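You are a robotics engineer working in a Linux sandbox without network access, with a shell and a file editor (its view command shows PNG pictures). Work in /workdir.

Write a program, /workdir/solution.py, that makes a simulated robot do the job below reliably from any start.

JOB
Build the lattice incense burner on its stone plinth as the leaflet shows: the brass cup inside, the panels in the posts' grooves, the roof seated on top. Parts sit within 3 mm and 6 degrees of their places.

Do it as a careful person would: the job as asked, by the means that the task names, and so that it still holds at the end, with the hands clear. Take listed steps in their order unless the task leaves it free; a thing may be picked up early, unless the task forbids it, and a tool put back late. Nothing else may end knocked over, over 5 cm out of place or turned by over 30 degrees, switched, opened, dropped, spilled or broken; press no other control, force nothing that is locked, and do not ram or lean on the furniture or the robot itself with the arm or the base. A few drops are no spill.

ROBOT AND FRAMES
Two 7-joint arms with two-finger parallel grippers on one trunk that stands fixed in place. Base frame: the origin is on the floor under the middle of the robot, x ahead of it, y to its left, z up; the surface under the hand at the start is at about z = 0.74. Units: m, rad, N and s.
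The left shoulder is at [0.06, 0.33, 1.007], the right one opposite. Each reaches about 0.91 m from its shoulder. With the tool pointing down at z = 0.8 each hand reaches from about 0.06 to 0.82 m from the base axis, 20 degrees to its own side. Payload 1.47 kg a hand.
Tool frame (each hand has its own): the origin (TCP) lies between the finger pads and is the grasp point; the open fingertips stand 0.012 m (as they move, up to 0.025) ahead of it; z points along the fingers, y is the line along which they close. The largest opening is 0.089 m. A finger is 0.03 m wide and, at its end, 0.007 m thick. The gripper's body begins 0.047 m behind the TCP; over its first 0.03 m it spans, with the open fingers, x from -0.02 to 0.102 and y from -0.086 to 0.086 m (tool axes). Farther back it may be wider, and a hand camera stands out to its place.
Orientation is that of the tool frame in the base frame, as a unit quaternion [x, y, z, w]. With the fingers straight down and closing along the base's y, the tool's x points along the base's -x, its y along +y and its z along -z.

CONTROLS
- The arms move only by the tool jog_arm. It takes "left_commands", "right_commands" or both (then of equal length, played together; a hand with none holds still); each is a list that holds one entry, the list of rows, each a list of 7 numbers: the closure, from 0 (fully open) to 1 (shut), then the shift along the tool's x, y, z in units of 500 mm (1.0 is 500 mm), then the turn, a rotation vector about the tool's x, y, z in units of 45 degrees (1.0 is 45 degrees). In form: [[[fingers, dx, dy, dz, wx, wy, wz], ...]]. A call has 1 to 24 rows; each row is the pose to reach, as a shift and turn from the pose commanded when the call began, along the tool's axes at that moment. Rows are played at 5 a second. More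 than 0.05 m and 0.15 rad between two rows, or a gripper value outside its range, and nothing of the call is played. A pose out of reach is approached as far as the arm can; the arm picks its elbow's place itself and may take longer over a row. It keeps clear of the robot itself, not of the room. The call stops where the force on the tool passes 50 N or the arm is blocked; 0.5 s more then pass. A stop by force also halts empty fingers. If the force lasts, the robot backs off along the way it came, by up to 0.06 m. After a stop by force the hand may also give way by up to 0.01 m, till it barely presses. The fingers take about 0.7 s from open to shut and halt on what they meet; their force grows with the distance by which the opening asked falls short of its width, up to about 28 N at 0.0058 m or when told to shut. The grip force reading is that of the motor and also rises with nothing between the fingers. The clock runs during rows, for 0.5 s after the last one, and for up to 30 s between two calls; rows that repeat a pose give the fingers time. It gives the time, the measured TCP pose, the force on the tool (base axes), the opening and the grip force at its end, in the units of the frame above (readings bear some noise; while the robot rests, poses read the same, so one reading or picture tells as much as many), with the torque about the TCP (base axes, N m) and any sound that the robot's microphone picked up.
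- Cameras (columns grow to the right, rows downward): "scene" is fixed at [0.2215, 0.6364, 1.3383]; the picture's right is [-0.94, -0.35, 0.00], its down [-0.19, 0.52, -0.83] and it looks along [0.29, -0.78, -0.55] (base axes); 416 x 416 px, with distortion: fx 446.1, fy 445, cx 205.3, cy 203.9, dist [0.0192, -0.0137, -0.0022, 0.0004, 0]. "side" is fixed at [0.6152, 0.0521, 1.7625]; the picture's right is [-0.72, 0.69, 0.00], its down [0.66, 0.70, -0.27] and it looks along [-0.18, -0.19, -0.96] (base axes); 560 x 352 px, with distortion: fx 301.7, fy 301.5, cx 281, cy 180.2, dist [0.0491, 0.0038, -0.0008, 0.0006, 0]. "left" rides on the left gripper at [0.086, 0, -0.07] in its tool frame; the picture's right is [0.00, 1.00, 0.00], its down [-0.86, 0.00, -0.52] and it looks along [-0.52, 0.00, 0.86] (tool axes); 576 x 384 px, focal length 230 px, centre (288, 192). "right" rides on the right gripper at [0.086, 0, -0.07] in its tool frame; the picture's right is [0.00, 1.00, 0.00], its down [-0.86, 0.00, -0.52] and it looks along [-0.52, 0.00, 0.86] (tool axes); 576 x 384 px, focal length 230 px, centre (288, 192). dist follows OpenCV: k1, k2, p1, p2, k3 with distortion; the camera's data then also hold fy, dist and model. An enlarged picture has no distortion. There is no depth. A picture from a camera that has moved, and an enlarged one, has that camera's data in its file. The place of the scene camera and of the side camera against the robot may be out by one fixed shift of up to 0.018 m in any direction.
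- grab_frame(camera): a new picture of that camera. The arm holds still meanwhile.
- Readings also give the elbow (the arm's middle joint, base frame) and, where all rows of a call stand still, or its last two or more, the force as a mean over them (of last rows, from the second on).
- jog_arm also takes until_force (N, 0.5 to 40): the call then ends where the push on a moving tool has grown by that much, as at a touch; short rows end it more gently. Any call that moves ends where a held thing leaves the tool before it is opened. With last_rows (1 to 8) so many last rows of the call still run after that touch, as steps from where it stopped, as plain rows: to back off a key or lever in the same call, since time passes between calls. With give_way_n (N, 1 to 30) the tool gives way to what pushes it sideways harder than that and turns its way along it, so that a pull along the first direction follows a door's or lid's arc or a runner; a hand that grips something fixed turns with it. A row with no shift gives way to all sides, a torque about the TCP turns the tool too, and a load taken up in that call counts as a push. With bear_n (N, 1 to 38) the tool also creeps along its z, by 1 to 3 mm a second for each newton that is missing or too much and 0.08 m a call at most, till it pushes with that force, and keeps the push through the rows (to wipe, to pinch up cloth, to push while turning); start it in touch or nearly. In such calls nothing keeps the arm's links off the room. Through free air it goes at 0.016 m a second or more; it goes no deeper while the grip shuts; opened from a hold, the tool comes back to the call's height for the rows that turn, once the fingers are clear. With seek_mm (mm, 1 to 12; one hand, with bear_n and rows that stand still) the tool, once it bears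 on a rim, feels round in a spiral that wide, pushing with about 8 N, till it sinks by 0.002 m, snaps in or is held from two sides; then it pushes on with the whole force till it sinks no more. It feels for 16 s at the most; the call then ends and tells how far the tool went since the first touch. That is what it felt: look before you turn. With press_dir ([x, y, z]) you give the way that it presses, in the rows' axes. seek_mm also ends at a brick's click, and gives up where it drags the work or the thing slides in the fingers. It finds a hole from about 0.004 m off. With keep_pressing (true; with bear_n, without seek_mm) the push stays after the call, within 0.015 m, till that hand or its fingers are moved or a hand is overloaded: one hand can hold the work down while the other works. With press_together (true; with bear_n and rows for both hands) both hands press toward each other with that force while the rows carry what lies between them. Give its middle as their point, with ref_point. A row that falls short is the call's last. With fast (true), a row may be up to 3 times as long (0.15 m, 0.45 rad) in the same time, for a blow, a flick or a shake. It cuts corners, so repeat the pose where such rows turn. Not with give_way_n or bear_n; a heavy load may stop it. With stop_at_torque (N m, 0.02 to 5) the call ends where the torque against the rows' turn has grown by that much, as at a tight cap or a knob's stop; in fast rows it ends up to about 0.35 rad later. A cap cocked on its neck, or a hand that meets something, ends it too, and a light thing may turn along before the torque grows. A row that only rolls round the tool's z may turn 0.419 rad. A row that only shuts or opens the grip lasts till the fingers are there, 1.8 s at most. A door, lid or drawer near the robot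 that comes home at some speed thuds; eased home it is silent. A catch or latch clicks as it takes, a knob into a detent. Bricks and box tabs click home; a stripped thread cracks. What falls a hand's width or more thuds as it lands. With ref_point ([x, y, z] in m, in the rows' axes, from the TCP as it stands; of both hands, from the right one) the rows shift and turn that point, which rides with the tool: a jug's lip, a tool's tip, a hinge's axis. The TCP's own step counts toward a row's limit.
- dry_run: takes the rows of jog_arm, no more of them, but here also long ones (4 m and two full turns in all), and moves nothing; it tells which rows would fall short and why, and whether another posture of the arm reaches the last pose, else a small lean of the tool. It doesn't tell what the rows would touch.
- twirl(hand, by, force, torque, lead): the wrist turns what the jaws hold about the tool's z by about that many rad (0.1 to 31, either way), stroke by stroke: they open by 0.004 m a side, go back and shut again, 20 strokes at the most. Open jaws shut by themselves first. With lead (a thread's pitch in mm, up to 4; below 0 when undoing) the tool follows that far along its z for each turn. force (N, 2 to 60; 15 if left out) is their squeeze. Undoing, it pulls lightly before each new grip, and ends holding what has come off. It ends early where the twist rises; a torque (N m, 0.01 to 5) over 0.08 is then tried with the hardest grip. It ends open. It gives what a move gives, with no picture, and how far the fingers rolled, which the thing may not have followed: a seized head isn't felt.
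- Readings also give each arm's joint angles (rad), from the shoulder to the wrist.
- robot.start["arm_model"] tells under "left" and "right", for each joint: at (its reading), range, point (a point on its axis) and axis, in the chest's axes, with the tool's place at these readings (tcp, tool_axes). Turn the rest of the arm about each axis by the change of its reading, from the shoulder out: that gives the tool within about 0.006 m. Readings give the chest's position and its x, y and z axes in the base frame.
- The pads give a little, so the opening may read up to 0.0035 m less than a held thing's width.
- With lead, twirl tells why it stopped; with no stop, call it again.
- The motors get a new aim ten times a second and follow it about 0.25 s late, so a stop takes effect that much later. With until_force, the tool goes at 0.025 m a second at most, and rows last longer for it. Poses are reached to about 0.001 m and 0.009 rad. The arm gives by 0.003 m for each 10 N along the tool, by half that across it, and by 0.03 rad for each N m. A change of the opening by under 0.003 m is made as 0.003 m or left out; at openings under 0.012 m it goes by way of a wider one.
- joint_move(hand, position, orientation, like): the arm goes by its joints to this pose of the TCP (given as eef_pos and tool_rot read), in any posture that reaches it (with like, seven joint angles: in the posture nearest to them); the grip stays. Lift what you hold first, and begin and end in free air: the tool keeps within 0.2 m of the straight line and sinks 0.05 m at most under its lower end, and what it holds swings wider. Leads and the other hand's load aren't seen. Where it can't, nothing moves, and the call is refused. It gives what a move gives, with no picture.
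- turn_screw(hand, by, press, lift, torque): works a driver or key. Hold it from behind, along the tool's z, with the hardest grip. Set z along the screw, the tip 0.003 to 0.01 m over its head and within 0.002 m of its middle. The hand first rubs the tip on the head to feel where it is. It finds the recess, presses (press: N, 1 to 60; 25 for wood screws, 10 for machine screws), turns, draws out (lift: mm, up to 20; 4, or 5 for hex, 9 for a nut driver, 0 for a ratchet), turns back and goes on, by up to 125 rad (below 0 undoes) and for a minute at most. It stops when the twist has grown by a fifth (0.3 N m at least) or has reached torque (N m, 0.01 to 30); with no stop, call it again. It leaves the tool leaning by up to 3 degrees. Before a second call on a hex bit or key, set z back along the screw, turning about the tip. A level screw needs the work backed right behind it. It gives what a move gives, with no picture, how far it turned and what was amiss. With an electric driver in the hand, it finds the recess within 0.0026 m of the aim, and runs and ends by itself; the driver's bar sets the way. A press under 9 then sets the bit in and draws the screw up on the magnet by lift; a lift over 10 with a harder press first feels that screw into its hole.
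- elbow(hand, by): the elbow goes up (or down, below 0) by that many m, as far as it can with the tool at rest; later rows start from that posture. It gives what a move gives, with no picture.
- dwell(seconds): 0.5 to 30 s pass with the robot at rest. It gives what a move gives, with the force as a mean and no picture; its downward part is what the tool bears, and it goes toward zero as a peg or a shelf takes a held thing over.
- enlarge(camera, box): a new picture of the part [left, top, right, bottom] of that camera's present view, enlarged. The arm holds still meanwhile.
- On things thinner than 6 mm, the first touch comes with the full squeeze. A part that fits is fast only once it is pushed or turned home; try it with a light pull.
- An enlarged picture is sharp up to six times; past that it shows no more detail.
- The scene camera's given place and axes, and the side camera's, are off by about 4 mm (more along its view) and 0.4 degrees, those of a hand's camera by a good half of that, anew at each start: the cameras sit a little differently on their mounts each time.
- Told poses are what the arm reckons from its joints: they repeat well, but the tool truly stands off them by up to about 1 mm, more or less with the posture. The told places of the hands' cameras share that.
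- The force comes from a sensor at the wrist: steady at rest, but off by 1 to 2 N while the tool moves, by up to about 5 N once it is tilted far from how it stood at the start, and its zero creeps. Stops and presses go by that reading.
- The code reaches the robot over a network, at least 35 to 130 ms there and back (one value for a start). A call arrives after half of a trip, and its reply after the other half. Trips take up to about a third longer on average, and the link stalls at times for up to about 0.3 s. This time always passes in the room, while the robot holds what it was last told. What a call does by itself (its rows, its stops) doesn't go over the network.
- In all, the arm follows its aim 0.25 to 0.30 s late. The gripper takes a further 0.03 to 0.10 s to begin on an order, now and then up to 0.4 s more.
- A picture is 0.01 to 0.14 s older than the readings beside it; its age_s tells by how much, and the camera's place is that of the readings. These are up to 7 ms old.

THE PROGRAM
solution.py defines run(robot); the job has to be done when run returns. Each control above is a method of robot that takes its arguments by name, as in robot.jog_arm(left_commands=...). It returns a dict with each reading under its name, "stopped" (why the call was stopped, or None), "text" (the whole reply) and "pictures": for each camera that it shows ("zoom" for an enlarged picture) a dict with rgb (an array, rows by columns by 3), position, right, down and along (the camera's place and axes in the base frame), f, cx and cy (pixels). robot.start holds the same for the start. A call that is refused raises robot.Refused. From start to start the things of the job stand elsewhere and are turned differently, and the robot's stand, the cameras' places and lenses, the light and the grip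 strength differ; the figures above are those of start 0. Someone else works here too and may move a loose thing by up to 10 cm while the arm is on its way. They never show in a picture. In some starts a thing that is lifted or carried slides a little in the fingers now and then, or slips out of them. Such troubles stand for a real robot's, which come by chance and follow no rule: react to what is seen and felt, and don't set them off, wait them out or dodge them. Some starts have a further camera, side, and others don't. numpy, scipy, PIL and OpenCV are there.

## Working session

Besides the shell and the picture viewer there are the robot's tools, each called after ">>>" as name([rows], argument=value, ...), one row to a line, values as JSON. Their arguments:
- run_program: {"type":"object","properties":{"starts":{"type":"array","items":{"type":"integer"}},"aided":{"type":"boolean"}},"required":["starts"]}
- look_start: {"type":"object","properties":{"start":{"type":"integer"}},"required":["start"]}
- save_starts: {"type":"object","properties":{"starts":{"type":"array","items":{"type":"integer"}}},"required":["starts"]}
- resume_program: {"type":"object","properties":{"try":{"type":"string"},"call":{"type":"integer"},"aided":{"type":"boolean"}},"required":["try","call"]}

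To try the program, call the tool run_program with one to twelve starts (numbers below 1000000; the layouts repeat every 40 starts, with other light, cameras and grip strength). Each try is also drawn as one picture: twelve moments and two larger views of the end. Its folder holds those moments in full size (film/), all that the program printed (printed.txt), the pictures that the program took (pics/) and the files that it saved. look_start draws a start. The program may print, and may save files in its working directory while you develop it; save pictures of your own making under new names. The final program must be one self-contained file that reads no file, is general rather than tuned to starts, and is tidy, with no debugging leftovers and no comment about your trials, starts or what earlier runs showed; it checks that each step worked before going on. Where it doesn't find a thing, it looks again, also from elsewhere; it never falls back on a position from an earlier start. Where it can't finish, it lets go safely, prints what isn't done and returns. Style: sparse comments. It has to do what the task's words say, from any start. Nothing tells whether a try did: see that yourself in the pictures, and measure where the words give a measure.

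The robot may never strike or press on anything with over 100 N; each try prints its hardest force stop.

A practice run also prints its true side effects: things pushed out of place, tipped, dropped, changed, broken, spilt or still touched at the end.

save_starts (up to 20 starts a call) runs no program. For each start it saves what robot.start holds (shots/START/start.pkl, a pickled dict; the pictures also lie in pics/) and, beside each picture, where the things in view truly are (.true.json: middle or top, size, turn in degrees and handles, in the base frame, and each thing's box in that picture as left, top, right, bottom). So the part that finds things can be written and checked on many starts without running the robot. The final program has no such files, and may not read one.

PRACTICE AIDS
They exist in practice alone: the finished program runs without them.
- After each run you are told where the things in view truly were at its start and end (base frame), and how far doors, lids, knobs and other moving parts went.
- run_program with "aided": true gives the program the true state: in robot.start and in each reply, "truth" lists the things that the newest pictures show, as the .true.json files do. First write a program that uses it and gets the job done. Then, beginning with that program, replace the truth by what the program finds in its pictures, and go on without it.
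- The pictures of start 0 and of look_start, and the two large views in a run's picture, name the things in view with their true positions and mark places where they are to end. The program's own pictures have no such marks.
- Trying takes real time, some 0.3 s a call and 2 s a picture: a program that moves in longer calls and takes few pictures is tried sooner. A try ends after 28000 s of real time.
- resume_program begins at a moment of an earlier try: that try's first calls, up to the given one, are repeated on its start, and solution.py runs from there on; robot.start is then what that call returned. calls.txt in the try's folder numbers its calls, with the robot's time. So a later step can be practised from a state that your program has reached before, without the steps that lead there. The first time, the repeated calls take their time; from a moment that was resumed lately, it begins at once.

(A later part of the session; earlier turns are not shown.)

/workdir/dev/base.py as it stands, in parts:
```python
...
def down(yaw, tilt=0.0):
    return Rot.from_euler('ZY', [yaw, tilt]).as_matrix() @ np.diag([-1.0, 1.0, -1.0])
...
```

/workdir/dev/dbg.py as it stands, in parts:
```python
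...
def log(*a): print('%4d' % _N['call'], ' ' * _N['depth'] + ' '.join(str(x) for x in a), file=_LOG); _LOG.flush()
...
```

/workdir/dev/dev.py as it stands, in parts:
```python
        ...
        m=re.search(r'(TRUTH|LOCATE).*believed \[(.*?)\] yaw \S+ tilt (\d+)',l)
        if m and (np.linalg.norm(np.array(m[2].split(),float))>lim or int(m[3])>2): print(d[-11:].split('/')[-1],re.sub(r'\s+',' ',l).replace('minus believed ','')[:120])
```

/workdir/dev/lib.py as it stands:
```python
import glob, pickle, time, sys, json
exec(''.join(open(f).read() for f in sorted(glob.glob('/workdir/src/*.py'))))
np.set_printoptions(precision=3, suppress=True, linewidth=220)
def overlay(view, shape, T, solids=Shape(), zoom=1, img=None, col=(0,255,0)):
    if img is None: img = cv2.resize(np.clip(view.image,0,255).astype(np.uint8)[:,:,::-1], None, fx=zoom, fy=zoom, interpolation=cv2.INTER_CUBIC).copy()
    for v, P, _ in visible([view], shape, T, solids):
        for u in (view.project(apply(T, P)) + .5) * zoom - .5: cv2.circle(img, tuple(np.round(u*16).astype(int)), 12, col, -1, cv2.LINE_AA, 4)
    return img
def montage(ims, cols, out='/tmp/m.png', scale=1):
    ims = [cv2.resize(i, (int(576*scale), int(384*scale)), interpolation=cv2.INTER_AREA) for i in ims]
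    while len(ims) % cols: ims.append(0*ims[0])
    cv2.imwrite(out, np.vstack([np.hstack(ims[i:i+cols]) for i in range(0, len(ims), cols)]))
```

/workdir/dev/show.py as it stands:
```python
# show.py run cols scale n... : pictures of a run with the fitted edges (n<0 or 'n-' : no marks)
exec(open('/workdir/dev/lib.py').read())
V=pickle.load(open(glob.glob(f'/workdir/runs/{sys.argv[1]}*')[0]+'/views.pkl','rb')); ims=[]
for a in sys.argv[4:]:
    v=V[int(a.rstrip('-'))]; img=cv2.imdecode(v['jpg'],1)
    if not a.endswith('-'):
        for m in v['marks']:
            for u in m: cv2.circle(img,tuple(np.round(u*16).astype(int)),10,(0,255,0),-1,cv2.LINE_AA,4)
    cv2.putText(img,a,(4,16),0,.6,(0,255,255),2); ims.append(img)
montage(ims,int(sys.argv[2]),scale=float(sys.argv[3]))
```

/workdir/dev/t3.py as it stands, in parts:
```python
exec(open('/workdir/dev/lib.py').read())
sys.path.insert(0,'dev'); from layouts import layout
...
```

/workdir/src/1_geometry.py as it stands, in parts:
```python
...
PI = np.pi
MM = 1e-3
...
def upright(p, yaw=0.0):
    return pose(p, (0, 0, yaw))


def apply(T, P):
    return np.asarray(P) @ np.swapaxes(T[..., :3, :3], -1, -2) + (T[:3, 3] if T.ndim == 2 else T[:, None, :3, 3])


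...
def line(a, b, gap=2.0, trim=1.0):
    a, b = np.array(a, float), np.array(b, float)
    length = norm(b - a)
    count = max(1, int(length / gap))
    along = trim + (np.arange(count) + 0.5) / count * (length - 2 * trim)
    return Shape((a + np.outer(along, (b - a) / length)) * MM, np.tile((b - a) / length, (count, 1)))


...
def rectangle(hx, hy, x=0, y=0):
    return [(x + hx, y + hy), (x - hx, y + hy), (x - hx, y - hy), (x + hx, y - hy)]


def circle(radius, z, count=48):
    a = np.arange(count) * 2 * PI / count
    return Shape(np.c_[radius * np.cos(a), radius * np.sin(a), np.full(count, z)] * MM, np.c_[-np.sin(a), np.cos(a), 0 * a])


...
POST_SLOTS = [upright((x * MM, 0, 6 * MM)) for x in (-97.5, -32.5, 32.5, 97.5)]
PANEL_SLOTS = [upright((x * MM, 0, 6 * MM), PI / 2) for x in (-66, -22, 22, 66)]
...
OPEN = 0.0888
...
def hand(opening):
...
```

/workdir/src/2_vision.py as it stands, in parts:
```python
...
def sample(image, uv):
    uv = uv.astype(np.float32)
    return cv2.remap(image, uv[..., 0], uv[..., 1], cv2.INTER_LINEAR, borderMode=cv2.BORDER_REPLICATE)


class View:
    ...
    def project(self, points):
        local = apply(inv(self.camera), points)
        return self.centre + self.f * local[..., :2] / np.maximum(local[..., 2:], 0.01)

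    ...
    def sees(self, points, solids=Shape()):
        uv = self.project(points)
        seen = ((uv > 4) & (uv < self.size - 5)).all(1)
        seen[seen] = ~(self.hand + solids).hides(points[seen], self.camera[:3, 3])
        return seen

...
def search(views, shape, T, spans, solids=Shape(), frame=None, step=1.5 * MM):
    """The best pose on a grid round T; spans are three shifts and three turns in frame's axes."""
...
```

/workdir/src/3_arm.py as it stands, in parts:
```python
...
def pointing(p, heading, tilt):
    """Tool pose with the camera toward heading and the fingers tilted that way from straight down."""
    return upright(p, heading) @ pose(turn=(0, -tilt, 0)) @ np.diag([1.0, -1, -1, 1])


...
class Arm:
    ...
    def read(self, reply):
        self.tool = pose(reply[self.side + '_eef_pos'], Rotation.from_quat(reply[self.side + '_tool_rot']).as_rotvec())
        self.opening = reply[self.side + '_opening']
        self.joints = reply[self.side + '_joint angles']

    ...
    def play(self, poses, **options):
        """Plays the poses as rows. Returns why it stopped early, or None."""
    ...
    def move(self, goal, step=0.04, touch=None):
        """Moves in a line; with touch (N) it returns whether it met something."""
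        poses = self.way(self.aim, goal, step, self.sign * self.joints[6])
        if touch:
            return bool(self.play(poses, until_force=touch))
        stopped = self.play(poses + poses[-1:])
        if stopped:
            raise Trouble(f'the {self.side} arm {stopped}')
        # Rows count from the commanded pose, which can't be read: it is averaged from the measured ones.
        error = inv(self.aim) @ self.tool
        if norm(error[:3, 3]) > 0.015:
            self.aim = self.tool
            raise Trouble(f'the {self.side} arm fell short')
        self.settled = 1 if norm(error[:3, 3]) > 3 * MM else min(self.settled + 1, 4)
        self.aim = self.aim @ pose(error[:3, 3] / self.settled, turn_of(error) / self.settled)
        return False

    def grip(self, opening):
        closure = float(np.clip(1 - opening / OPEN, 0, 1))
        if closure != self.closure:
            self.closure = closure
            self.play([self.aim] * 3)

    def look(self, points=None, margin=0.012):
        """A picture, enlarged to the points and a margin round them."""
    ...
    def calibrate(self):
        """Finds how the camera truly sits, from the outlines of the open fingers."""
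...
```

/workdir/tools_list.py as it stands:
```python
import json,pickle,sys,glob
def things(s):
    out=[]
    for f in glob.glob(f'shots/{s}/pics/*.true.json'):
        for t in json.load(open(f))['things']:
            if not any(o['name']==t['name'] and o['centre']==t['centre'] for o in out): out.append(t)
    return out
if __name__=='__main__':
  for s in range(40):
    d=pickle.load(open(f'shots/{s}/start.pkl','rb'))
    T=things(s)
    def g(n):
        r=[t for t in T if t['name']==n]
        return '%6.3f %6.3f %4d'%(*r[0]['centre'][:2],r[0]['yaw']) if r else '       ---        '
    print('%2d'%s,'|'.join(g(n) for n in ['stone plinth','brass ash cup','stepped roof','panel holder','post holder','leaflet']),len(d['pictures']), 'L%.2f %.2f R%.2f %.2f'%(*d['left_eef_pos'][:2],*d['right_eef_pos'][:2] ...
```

```bash
cd /workdir; for s in 6 15; do grep best_of runs/020_start$s/log.txt | head -5; done; for d in runs/020*; do grep best_of $d/log.txt | head -5 | awk '{printf "%s ", $5}'; echo; done; python dev/show.py 020_start6 3 0.75 0- 1- 2- 3- 12 13
```

```text
  16  best_of PLINTH q 0.89 (541.3 -39.4 737.6|-0.0 0.0) [0, 1, 2, 3, 4, 5]
  16  best_of CUP q 0.86 (378.8 28.7 737.9|-0.0 0.0) [0, 1, 2, 3, 4, 5]
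  16  best_of ROOF q 0.74 (437.8 200.2 736.4|84.9 0.0) [0, 1, 2, 3, 4, 5]
  16  best_of ? q 0.54 (610.9 217.9 739.3|98.6 0.0) [0, 1, 2, 3, 4, 5]
  16  best_of ? q 0.73 (419.1 -223.1 737.1|69.3 0.0) [0, 1, 2, 3, 4, 5]
  16  best_of PLINTH q 0.73 (641.5 112.4 739.5|0.2 0.0) [0, 1, 2, 3, 4, 5]
  16  best_of CUP q 0.85 (536.7 20.9 736.2|-0.0 0.0) [0, 1, 2, 3, 4, 5]
  16  best_of ROOF q 0.64 (564.2 261.3 738.2|7.1 0.0) [0, 1, 2, 3, 4, 5]
  16  best_of ? q 0.59 (704.9 359.5 738.1|91.1 0.0) [0, 1, 2, 3, 4, 5]
  16  best_of ? q 0.65 (688.4 -144.1 738.9|85.3 0.0) [0, 1, 2, 3, 4, 5]
0.76 0.82 0.66 0.51 0.65 
0.69 0.76 0.71 0.50 0.66 
0.88 0.92 0.71 0.59 0.70 
0.67 0.74 0.66 0.47 0.60 
0.73 0.85 0.64 0.59 0.65 
0.85 0.89 0.70 0.59 0.56 
0.77 0.68 0.60 0.53 0.67 
0.88 0.91 0.69 0.51 0.72 
0.78 0.69 0.67 0.63 0.57 
0.89 0.86 0.74 0.54 0.73 
0.89 0.85 0.68 0.49 0.73 
0.89 0.90 0.72 0.57 0.73 
```

View /tmp/m.png

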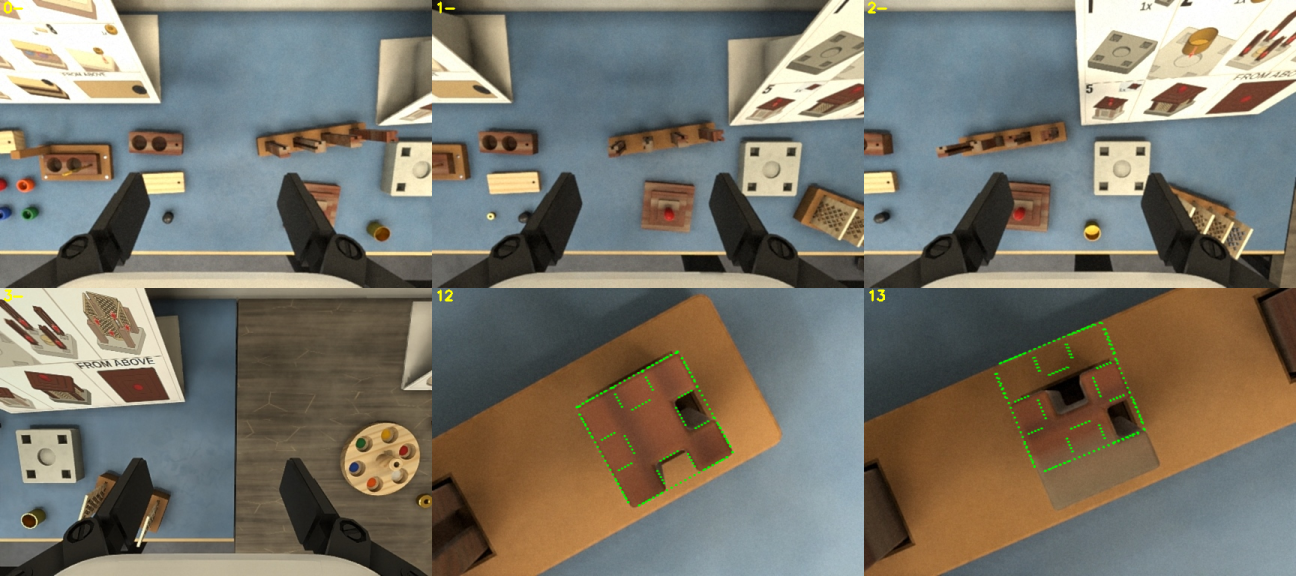

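```bash
cd /workdir
python - <<'E'
import cv2,numpy as np,glob,json,sys
ims=[cv2.resize(cv2.imread(glob.glob(f'shots/{s}/pics/*scene.png')[0]),(156,156),interpolation=cv2.INTER_AREA) for s in range(40)]
cv2.imwrite('/tmp/m.png',np.vstack([np.hstack(ims[i:i+8]) for i in range(0,40,8)]))
sys.path.insert(0,'.')
from tools_list import things
for s in range(40):
    T=things(s); l=[t for t in T if t['name']=='leaflet']; p=[t for t in T if t['name']=='stone plinth']
    if l and p: print(s,np.round(np.array(l[0]['centre'])-p[0]['centre'],3)[:2],l[0]['yaw'],end=' | ')
print(l or T[0])
E
```

```text
0 [0.237 0.079] -88.0 | 2 [0.213 0.101] -94.0 | 9 [0.256 0.034] -91.0 | 17 [0.248 0.02 ] -90.0 | 23 [0.237 0.041] -94.0 | 24 [0.25  0.022] -92.0 | 27 [ 0.216 -0.122] -94.0 | 31 [0.249 0.038] -91.0 | 39 [0.228 0.113] -85.0 | [{'name': 'leaflet', 'centre': [0.868, 0.173, 0.873], 'size': [0.42, 0.193, 0.265], 'yaw': -85.0, 'tilt': 0, 'foot_top_z': [0.74, 1.005], 'box': [92, 100, 198, 288]}]
```

View /tmp/m.png

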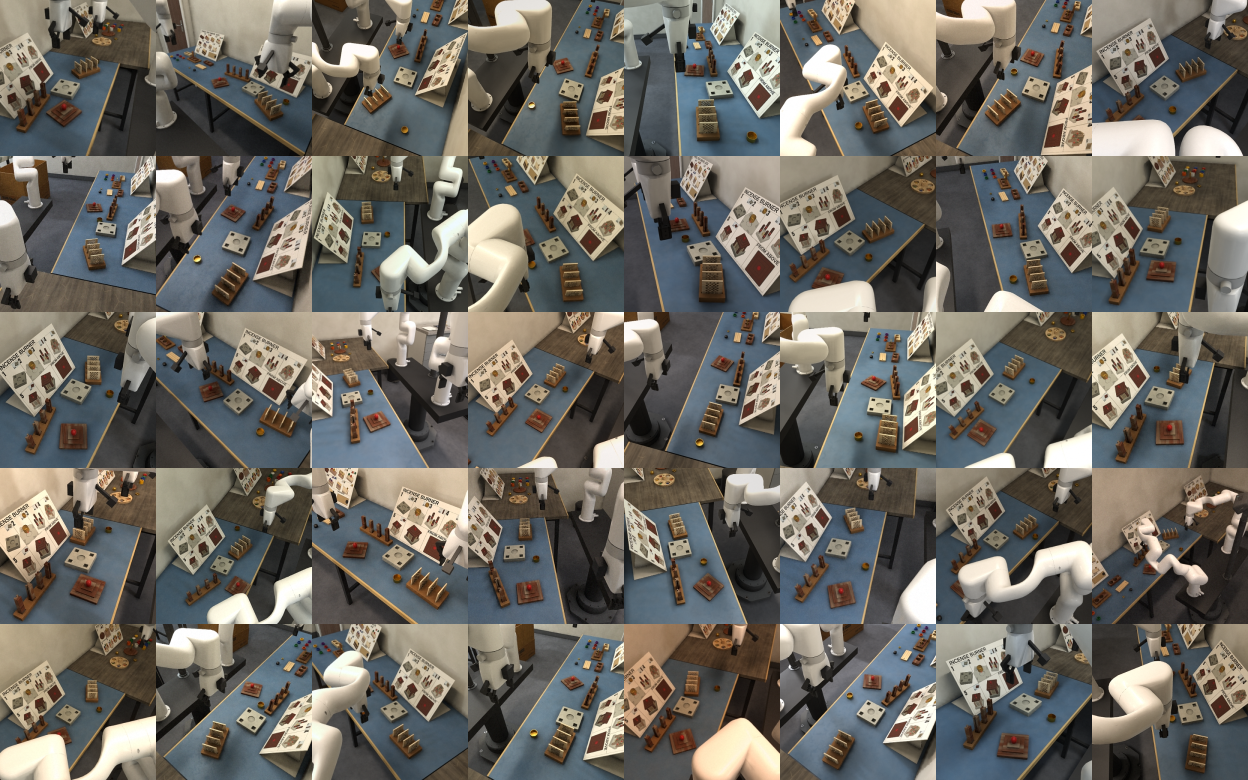

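```bash
cd /workdir; cat src/1_geometry.py src/2_vision.py src/3_arm.py > solution.py; cat >> solution.py <<'E'

import pickle
def run(robot):
    L,R=Arm(robot,'left'),Arm(robot,'right'); out=[]
    L.move(L.rest); R.move(R.rest); R.calibrate()
    R.move(pointing((.42,-.28,1.13),np.radians(-90),-0.55))
    for T,name in ((pointing((.42,.15,1.0),0,0),'side'),(pointing((.42,.15,1.0),-PI/2,0),'front'),(pointing((.42,.15,1.0),PI/2,0),'back')):
        L.move(T)
        for o in (OPEN,.042,.005):
            L.grip(o); L.play([L.aim]*3)
            if name=='back' and o!=.042: continue
            v=R.look(apply(L.tool,[(0,0,.03),(0,0,-.2),(.1,0,-.07),(0,.09,-.05),(0,-.09,-.05)]),.02)
            out.append((name,L.opening,L.tool,v.camera,v.f,v.centre,v.image.astype(np.uint8)))
            if o==.042:
                v=R.look(apply(L.tool,[(0,0,.03),(0,0,-.02)]),.015)
                out.append((name,L.opening,L.tool,v.camera,v.f,v.centre,v.image.astype(np.uint8)))
    pickle.dump(out,open('hand.pkl','wb'))
E
```

```text
(no output)
```

>>> run_program(starts=[5])

```text
start 5: the program ran to its end; ended at 56 s after 37 calls; force stops 0; side effects: none; picture: runs/021_start5/film.png
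truly, at the start (base frame, m): brass ash cup middle [0.548, -0.267, 0.752], turned -162.0 degrees; grooved post middle [0.736, 0.295, 0.797], turned -97.0 degrees; grooved post middle [0.728, 0.23, 0.797], turned -7.0 degrees; grooved post middle [0.72, 0.166, 0.797], turned -97.0 degrees; grooved post middle [0.712, 0.101, 0.797], turned 173.0 degrees; lattice panel middle [0.669, -0.195, 0.787], turned -7.0 degrees; lattice panel middle [0.663, -0.239, 0.787], turned -7.0 degrees; lattice panel middle [0.657, -0.282, 0.787], turned -7.0 degrees; lattice panel middle [0.651, -0.326, 0.787], turned -7.0 degrees; stepped roof middle [0.574, 0.186, 0.769], turned -133.0 degrees; brass collar middle [0.51, 0.65, 0.744], turned -90.0 degrees; black thumb nut middle [0.51, 0.56, 0.752], turned -90.0 degrees; swivel cover middle [0.6, 0.58, 0.746], turned -87.0 degrees; bottom tier middle [0.65, 0.78, 0.793], turned -90.0 degrees; dark tier middle [0.7, 0.58, 0.751], turned -93.0 degrees; panel holder middle [0.66, -0.261, 0.753], turned -97.0 degrees
truly, at the end (base frame, m): brass ash cup middle [0.548, -0.267, 0.752], turned -162.0 degrees; grooved post middle [0.736, 0.295, 0.797], turned -97.0 degrees; grooved post middle [0.728, 0.23, 0.797], turned -7.0 degrees; grooved post middle [0.72, 0.166, 0.797], turned -97.0 degrees; grooved post middle [0.712, 0.101, 0.797], turned 173.0 degrees; lattice panel middle [0.669, -0.195, 0.787], turned -7.0 degrees; lattice panel middle [0.663, -0.239, 0.787], turned -7.0 degrees; lattice panel middle [0.657, -0.282, 0.787], turned -7.0 degrees; lattice panel middle [0.651, -0.326, 0.787], turned -7.0 degrees; stepped roof middle [0.574, 0.186, 0.769], turned -133.0 degrees; stone plinth middle [0.64, -0.04, 0.754], turned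 -90.0 degrees; post holder middle [0.724, 0.198, 0.75], turned -97.0 degrees; panel holder middle [0.66, -0.261, 0.753], turned -97.0 degrees
```

```bash
cd /workdir; cat > dev/h1.py <<'E'
exec(open('/workdir/dev/lib.py').read())
D=pickle.load(open('runs/021_start5/hand.pkl','rb')); ims=[]
def proj(cam,f,c,P):
    l=apply(inv(cam),P); return c+f*l[:,:2]/l[:,2:]
for name,o,tool,cam,f,c,img in D:
    # rectify on the plane through the tool axis that faces the camera
    near=f>900; s=(0.25 if near else 0.6)*MM; W,H=(400,460)
    u,v=np.meshgrid((np.arange(W)-W/2)*s,(np.arange(H)-H)*s+(.04))
    P=np.stack([u+(0 if near else .03),0*u,v] if name=='side' else [0*u,u,v],-1).reshape(-1,3)
    r=sample(img,proj(cam,f,c,apply(tool,P)).reshape(H,W,2))[:,:,::-1].astype(np.float32)
    r=(255*(r/255)**.6).astype(np.uint8).copy()
    k=0 if name=='side' else 1
    for g in range(-300,200,10 if near else 20):
        x=int(round((g*MM-(.03 if k==0 and not near else 0))/s+W/2)); y=int(round((g*MM-.04)/s+H))
        cv2.line(r,(x,H-8),(x,H),(0,0,255)); cv2.putText(r,str(g),(x-10,H-10),0,.3,(0,0,255)); cv2.line(r,(0,y),(8,y),(0,0,255)); cv2.putText(r,str(g),(9,y+3),0,.3,(0,0,255))
    if len(sys.argv)>1:
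        S=hand(o)
        for F,h in zip(S.frames,S.halves):
            a=F[:3,3]-h;b=F[:3,3]+h
            q=lambda p:(int((p[k]-(.03 if k==0 and not near else 0))/s+W/2),int((p[2]-.04)/s+H))
            cv2.rectangle(r,q(a),q(b),(0,255,0))
    cv2.putText(r,'%s %.0f'%(name,o*1e3),(150,15),0,.5,(0,0,255)); ims.append(r)
ims=[ims[i] for i in (1,2,3,4,5,6,7,8)]
cv2.imwrite('/tmp/m.png',np.vstack([np.hstack(ims[i:i+4]) for i in (0,4)]))
print([int(d[4]) for d in D])
E
python dev/h1.py
```

```text
[679, 679, 1379, 679, 679, 679, 1379, 679, 679, 1379]
```

View /tmp/m.png

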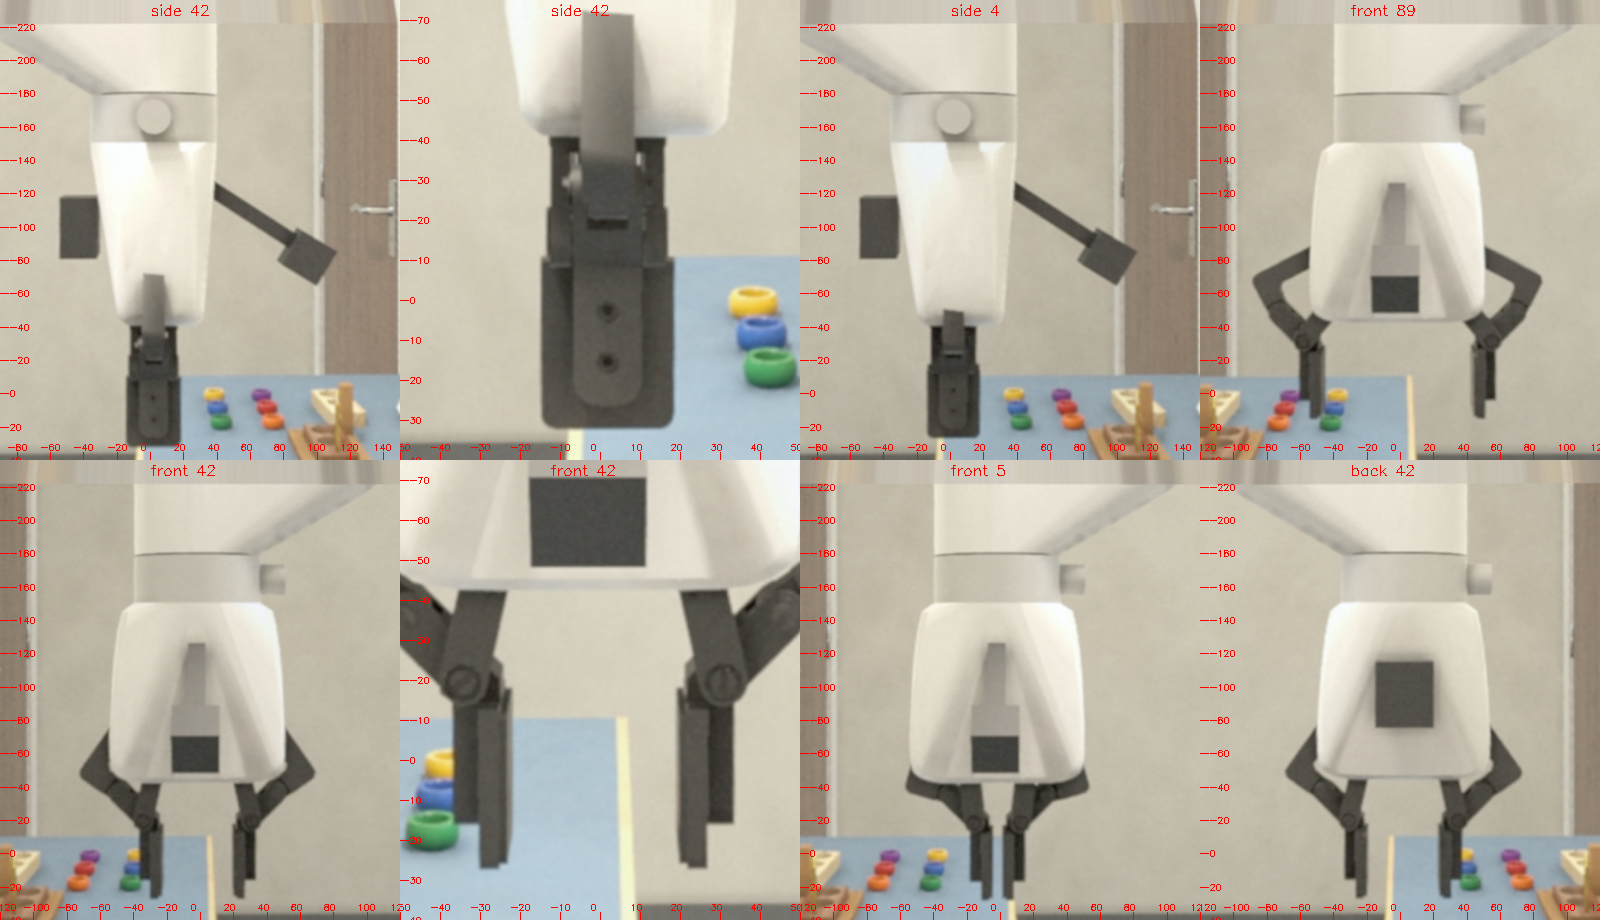

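```bash
cd /workdir
grep "measure_held" runs/020_start7/log.txt | awk '{print $1,$4,$6,$7}' | uniq | tr '\n' ';'; python dev/show.py 020_start7 3 0.9 39- 57- 75- 93- 113- 131-
```

```text
51 CUP [18, 21];56 CUP [22, 25];63 CUP [26, 29];85 POST [34, 37];90 POST [38, 41];98 POST [42, 45];121 POST [50, 53];126 POST [54, 57];134 POST [58, 61];157 POST [66, 69];162 POST [70, 73];170 POST [74, 77];192 POST [82, 85];197 POST [86, 89];205 POST [90, 93];233 PANEL [98, 101];238 PANEL [102, 105];246 PANEL [106, 109];268 PANEL [114, 117];273 PANEL [118, 121];281 PANEL [122, 125];304 PANEL [130, 133];309 PANEL [134, 137];317 PANEL [138, 141];340 PANEL [146, 149];345 PANEL [150, 153];353 PANEL [154, 157];379 ROOF [162, 165];384 ROOF [166, 169];391 ROOF [170, 173];
```

```bash
cd /workdir; python dev/show.py 020_start7 3 0.9 37- 53- 85- 117- 149- 21-
```

```text
(no output)
```

View /tmp/m.png

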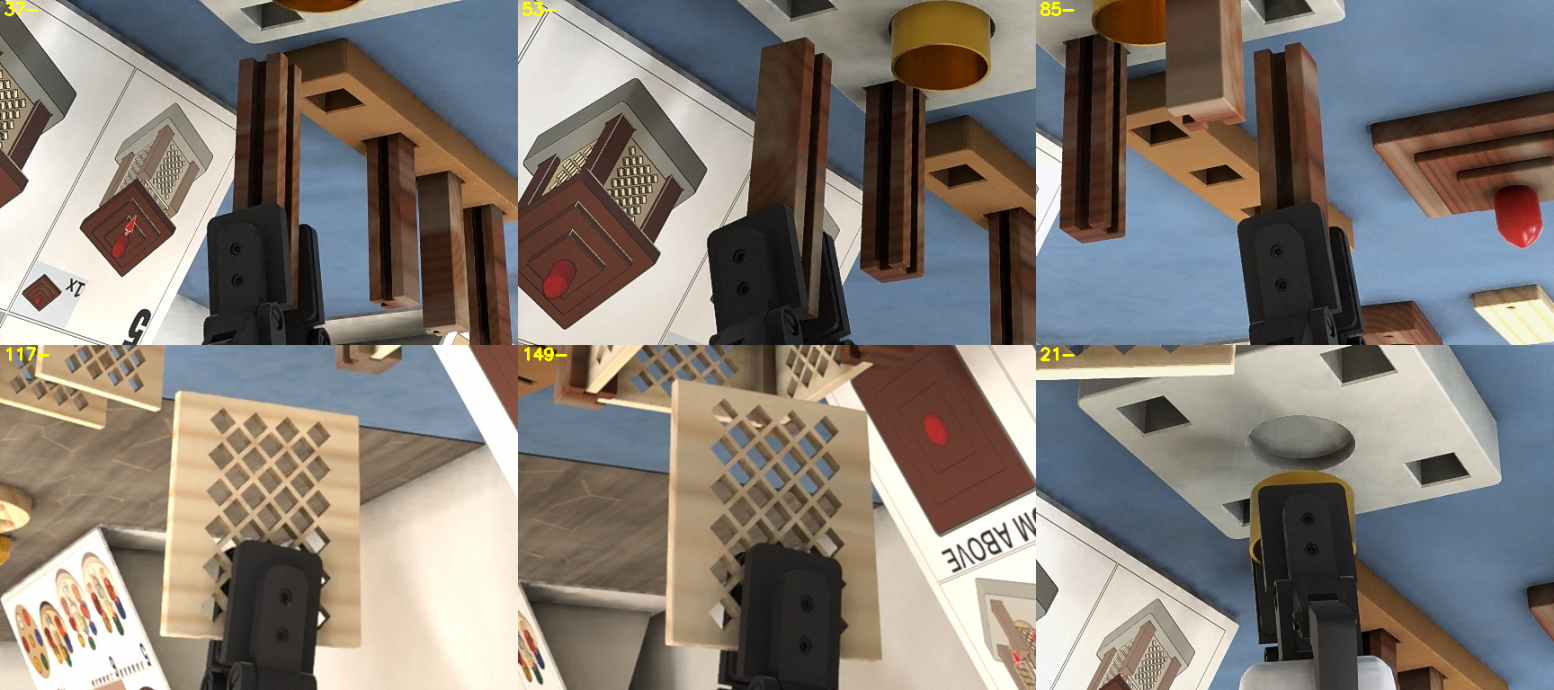

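```bash
cd /workdir; f(){ awk -v a=$2 -v b=$3 '$1>=a && $1<=b' runs/020_start$1/log.txt | grep "move\|TRUTH\|> put" | sed 's/minus believed//; s/stopped in row.*: //; s/until_force//' | tr -s ' ' | cut -c1-130; echo; }; f 9 43 100; f 9 195 226; f 2 85 118; f 12 150 175
```

```text
 44 > put (540.9 -39.5 762.6|0.1 0.0) twist -0.02 stretch 0.463
 47 TRUTH brass ash cup [-0.26 -0.55 -1. ] yaw -65 tilt 0 (541.3 -39.4 791.0|-0.1 0.2)
 53 TRUTH brass ash cup [-0.04 -0.48 0.14] yaw -65 tilt 0 (541.0 -39.5 773.9|-0.1 0.2)
 58 move right {'': 3} to (541.3 -39.1 794.3|30.0 172.5) err [ 0.31 -0.3 6.06] 2 mrad open 39.6 TOUCH
 59 TRUTH brass ash cup [ 0.03 -0.09 -0.33] yaw -65 tilt 2 (541.0 -39.9 766.3|-0.0 0.2)
 65 TRUTH brass ash cup [-0.13 -0. -0.18] yaw -65 tilt 0 (540.1 -40.0 774.2|0.0 0.0)
 70 move right {'': 3} to (541.4 -39.2 794.3|30.0 172.3) err [-0.19 0.4 5.83] 4 mrad open 39.6 TOUCH
 71 TRUTH brass ash cup [-0.51 0.35 -1.03] yaw -65 tilt 2 (540.5 -39.4 766.0|-0.0 0.3)
 77 TRUTH brass ash cup [-0.22 -0.02 -0.19] yaw -65 tilt 1 (541.2 -39.9 774.2|0.1 0.2)
 82 move right {'': 3} to (542.3 -39.3 794.4|30.0 172.6) err [-0.03 -0.35 6.63] 1 mrad open 39.6 TOUCH
 83 TRUTH brass ash cup [-0.6 0.19 -0.92] yaw -65 tilt 2 (541.6 -40.2 766.9|-0.0 0.1)
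 89 TRUTH brass ash cup [-0.13 -0.16 0.02] yaw -65 tilt 1 (541.2 -38.8 775.0|0.1 0.3)
 94 move right {'': 3} to (540.4 -39.0 795.0|30.0 173.3) err [ 0.11 -0.06 2.08] 2 mrad open 39.6 TOUCH
 95 move right {'': 7} to (540.5 -39.1 793.6|30.1 173.2) err [0.3 0.1 3.12] 2 mrad open 39.6 
 96 TRUTH brass ash cup [ 0.17 0.55 -0.32] yaw -66 tilt 0 (539.8 -39.5 762.3|0.1 0.1)
 100 move right {} to (540.5 -39.1 793.6|30.1 173.2) err [0.4 0.2 3.22] 0 mrad open 61.6 

 195 move left {'': 8} to (498.5 -81.5 885.6|0.1 174.4) err [0.49 0.04 0.16] 3 mrad open 20.0 
 196 TRUTH grooved post [-0.3 -0.4 0.84] yaw 0 tilt 0 (499.3 -81.7 790.2|0.2 0.1)
 201 TRUTH grooved post [-0.66 -0.46 -0.49] yaw 0 tilt 0 (499.7 -81.7 774.5|0.1 0.2)
 202 TRUTH grooved post [-1.54 -0.42 -0.07] yaw 0 tilt 0 (499.6 -81.7 774.1|0.0 0.2)
 206 move left {'': 3} to (498.3 -81.3 854.8|0.3 174.4) err [0.31 0.11 5.58] 5 mrad open 20.0 TOUCH
 207 TRUTH grooved post [-1.07 -0.71 -0.56] yaw 0 tilt 0 (499.0 -81.5 765.6|-0.1 0.3)
 213 TRUTH grooved post [ 0.06 -1.03 -0.22] yaw 0 tilt 0 (498.9 -80.8 774.2|0.2 0.3)
 218 move left {'': 3} to (498.1 -81.6 854.6|0.7 174.5) err [-0.03 0.07 0.26] 4 mrad open 20.0 
 219 move left {'': 8} to (498.1 -81.6 849.6|0.7 174.5) err [ 0.17 -0.13 -0.02] 4 mrad open 20.0 
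 220 move left {'': 7} to (498.1 -81.6 841.9|0.7 174.5) err [ 0.07 -0.23 3.19] 6 mrad open 20.0 
 221 TRUTH grooved post [-0.65 -0.62 -0.36] yaw 0 tilt 0 (498.5 -81.1 750.4|0.1 0.4)
 225 move left {} to (498.1 -81.6 841.9|0.7 174.5) err [ 0.07 -0.23 3.19] 4 mrad open 42.0 

 86 move left {'': 8} to (581.6 2.8 886.8|-89.9 174.5) err [ 0.35 -0.23 -0.1 ] 7 mrad open 20.2 
 87 TRUTH grooved post [-0.11 0.57 1.88] yaw -180 tilt 1 (582.2 2.3 790.1|-179.6 0.2)
 88 TRUTH grooved post [0.54 0.5 2.25] yaw -180 tilt 1 (582.5 2.4 789.8|-179.6 0.2)
 93 TRUTH grooved post [0.38 0.13 0.12] yaw 180 tilt 0 (582.8 2.1 773.9|179.9 0.3)
 98 move left {'': 3} to (582.4 1.2 855.4|-89.9 174.5) err [0.56 0.38 5.35] 3 mrad open 20.2 TOUCH
 99 TRUTH grooved post [0.11 0.04 1.28] yaw 180 tilt 0 (582.9 2.0 764.7|179.8 0.0)
 105 TRUTH grooved post [ 0.54 0.73 -0.04] yaw -180 tilt 0 (582.4 1.1 774.0|-179.6 0.2)
 106 TRUTH grooved post [0.3 0.71 1.28] yaw -180 tilt 0 (582.6 1.1 773.7|-179.6 0.2)
 110 move left {'': 3} to (582.1 1.8 855.6|-89.7 174.3) err [0.08 0.7 0.05] 6 mrad open 20.2 
 111 move left {'': 8} to (582.1 1.8 850.3|-89.7 174.3) err [-0.12 0.1 -0.07] 5 mrad open 20.2 
 112 move left {'': 7} to (582.1 1.8 842.4|-89.7 174.3) err [-0.02 0.1 2.31] 6 mrad open 20.2 
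 113 TRUTH grooved post [0.07 0.03 0.84] yaw -180 tilt 0 (581.9 2.2 749.2|-179.7 0.3)
 117 move left {} to (582.1 1.8 842.4|-89.7 174.3) err [0.08 0.2 2.31] 6 mrad open 42.1 

 151 > put (598.0 18.4 749.8|0.2 0.0) twist 0.53 stretch 0.534
 154 move left {'': 8} to (598.3 18.4 886.2|0.2 174.3) err [ 1.07 0.2 -1.47] 3 mrad open 20.1 
 155 TRUTH grooved post [-0.01 -0.67 0.67] yaw 0 tilt 0 (598.9 18.8 788.3|0.3 0.1)
 156 TRUTH grooved post [-0.05 -0.41 1.7 ] yaw 0 tilt 0 (599.0 18.5 788.3|0.4 0.1)
 160 TRUTH grooved post [-0.71 -0.67 -0.58] yaw 0 tilt 0 (599.7 18.7 772.6|0.5 0.1)
 165 move left {'': 3} to (598.6 17.7 855.9|0.6 174.2) err [ 0.22 -0.13 4.62] 3 mrad open 20.1 TOUCH
 166 TRUTH grooved post [-0.72 -0.94 -0.15] yaw 0 tilt 0 (598.7 18.1 765.2|0.3 0.2)
 172 TRUTH grooved post [ 0.08 -0.03 0.03] yaw 0 tilt 0 (598.8 18.1 774.0|0.1 0.1)
```

```bash
cd /workdir; cat > dev/k1.py <<'E'
exec(open('/workdir/dev/lib.py').read())
import re
def load(d):
    V=pickle.load(open(d+'/views.pkl','rb')); out=[]
    for v in V:
        pic=dict(v['pic']); pic['rgb']=cv2.imdecode(v['jpg'],1)[:,:,::-1]; out.append((pic,v['mount'],v['opening']))
    return out
for d in sorted(glob.glob('runs/020*'))[:12]:
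    V=[View(*a) for a in load(d)[:6]]
    P=[[float(x) for x in re.search(r'\((\S+) (\S+) (\S+)\|(\S+)',l).groups()] for l in open(d+'/log.txt') if 'best_of' in l][:5]
    T=[upright(np.array(p[:3])*MM,np.radians(p[3])) for p in P]
    def c(vs,pts):
        s=[sample(v.image,v.project(pts[v.sees(pts)])[None])[0] for v in vs if v.sees(pts).any()]
        if not s: return '   -    -    - '
        l=np.log(np.concatenate(s)+8); return '%5.2f %5.2f %4.1f'%tuple(np.median(np.c_[l[:,0]-l[:,1],l[:,2]-l[:,1],l.mean(1)],axis=0))
    tab=apply(T[0],circle(110,0).points)
    posts=np.concatenate([apply(T[3]@s,line((0,0,40),(0,0,100)).points) for s in POST_SLOTS])
    pan=np.concatenate([apply(T[4]@s,line((-30,0,80),(30,0,80)).points) for s in PANEL_SLOTS])
    print(d[-7:],'tabL',c(V[:3],tab),'R',c(V[3:],tab),'|post',c(V,posts),'|hold',c(V,apply(T[3],line((-120,17,20),(120,17,20)).points)),'|pan',c(V,pan),'|plinth',c(V,apply(T[0],circle(50,28).points)),'|cup',c(V,apply(T[1],circle(14,20).points)))
E
python dev/k1.py
```

```text
start10 tabL -0.18  0.06  4.7 R -0.17  0.09  4.8 |post  0.40 -0.37  3.9 |hold  0.32 -0.39  4.4 |pan  0.11 -0.27  5.2 |plinth  0.03 -0.17  5.2 |cup  0.23 -0.98  4.2
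start11 tabL -0.18  0.08  4.3 R -0.14  0.05  4.6 |post  0.42 -0.34  3.6 |hold  0.36 -0.53  4.1 |pan  0.14 -0.29  5.1 |plinth  0.05 -0.20  4.9 |cup  0.28 -0.97  4.0
start12 tabL -0.14  0.10  4.7 R -0.14  0.09  4.8 |post  0.44 -0.32  3.9 |hold  0.36 -0.49  4.5 |pan  0.08 -0.22  5.4 |plinth  0.06 -0.16  5.2 |cup  0.33 -1.09  4.4
start14 tabL -0.17  0.11  4.6 R -0.13  0.08  4.7 |post  0.40 -0.32  3.9 |hold  0.33 -0.38  4.4 |pan  0.10 -0.24  5.2 |plinth  0.04 -0.16  5.1 |cup  0.30 -0.93  4.2
start15 tabL -0.14  0.07  4.5 R -0.17  0.08  4.8 |post  0.46 -0.33  3.7 |hold  0.37 -0.52  4.4 |pan  0.10 -0.26  5.2 |plinth  0.06 -0.19  5.0 |cup  0.31 -0.99  4.5
_start2 tabL -0.12  0.06  4.7 R -0.14  0.04  4.8 |post  0.41 -0.33  3.8 |hold  0.38 -0.42  4.2 |pan  0.13 -0.28  5.2 |plinth  0.07 -0.20  5.1 |cup  0.43 -1.32  3.9
_start3 tabL -0.12  0.06  4.7 R -0.14  0.03  4.8 |post  0.45 -0.35  3.9 |hold  0.36 -0.43  4.4 |pan  0.13 -0.29  5.2 |plinth  0.07 -0.20  5.2 |cup  0.30 -0.93  4.3
_start4 tabL -0.19  0.09  5.0 R -0.13  0.11  4.9 |post  0.38 -0.31  4.1 |hold  0.32 -0.36  4.6 |pan  0.08 -0.19  5.4 |plinth  0.06 -0.13  5.3 |cup  0.42 -1.26  4.2
_start5 tabL -0.14  0.07  5.0 R -0.14  0.06  4.9 |post  0.46 -0.38  4.0 |hold  0.35 -0.53  4.7 |pan  0.10 -0.28  5.1 |plinth  0.05 -0.17  5.3 |cup  0.31 -0.85  4.6
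_start6 tabL -0.14  0.06  5.0 R -0.15  0.08  4.9 |post  0.44 -0.35  4.2 |hold  0.33 -0.44  4.7 |pan  0.06 -0.25  5.3 |plinth  0.04 -0.16  5.3 |cup  0.30 -0.96  4.4
_start7 tabL -0.16  0.14  4.9 R -0.18  0.17  4.8 |post  0.40 -0.27  4.1 |hold  0.34 -0.42  4.6 |pan  0.07 -0.18  5.4 |plinth  0.03 -0.09  5.3 |cup  0.24 -0.83  4.5
_start9 tabL -0.15  0.16  4.8 R -0.14  0.16  4.9 |post  0.39 -0.27  3.8 |hold  0.36 -0.34  4.5 |pan  0.13 -0.21  5.2 |plinth  0.06 -0.09  5.3 |cup  0.44 -1.02  3.9
```

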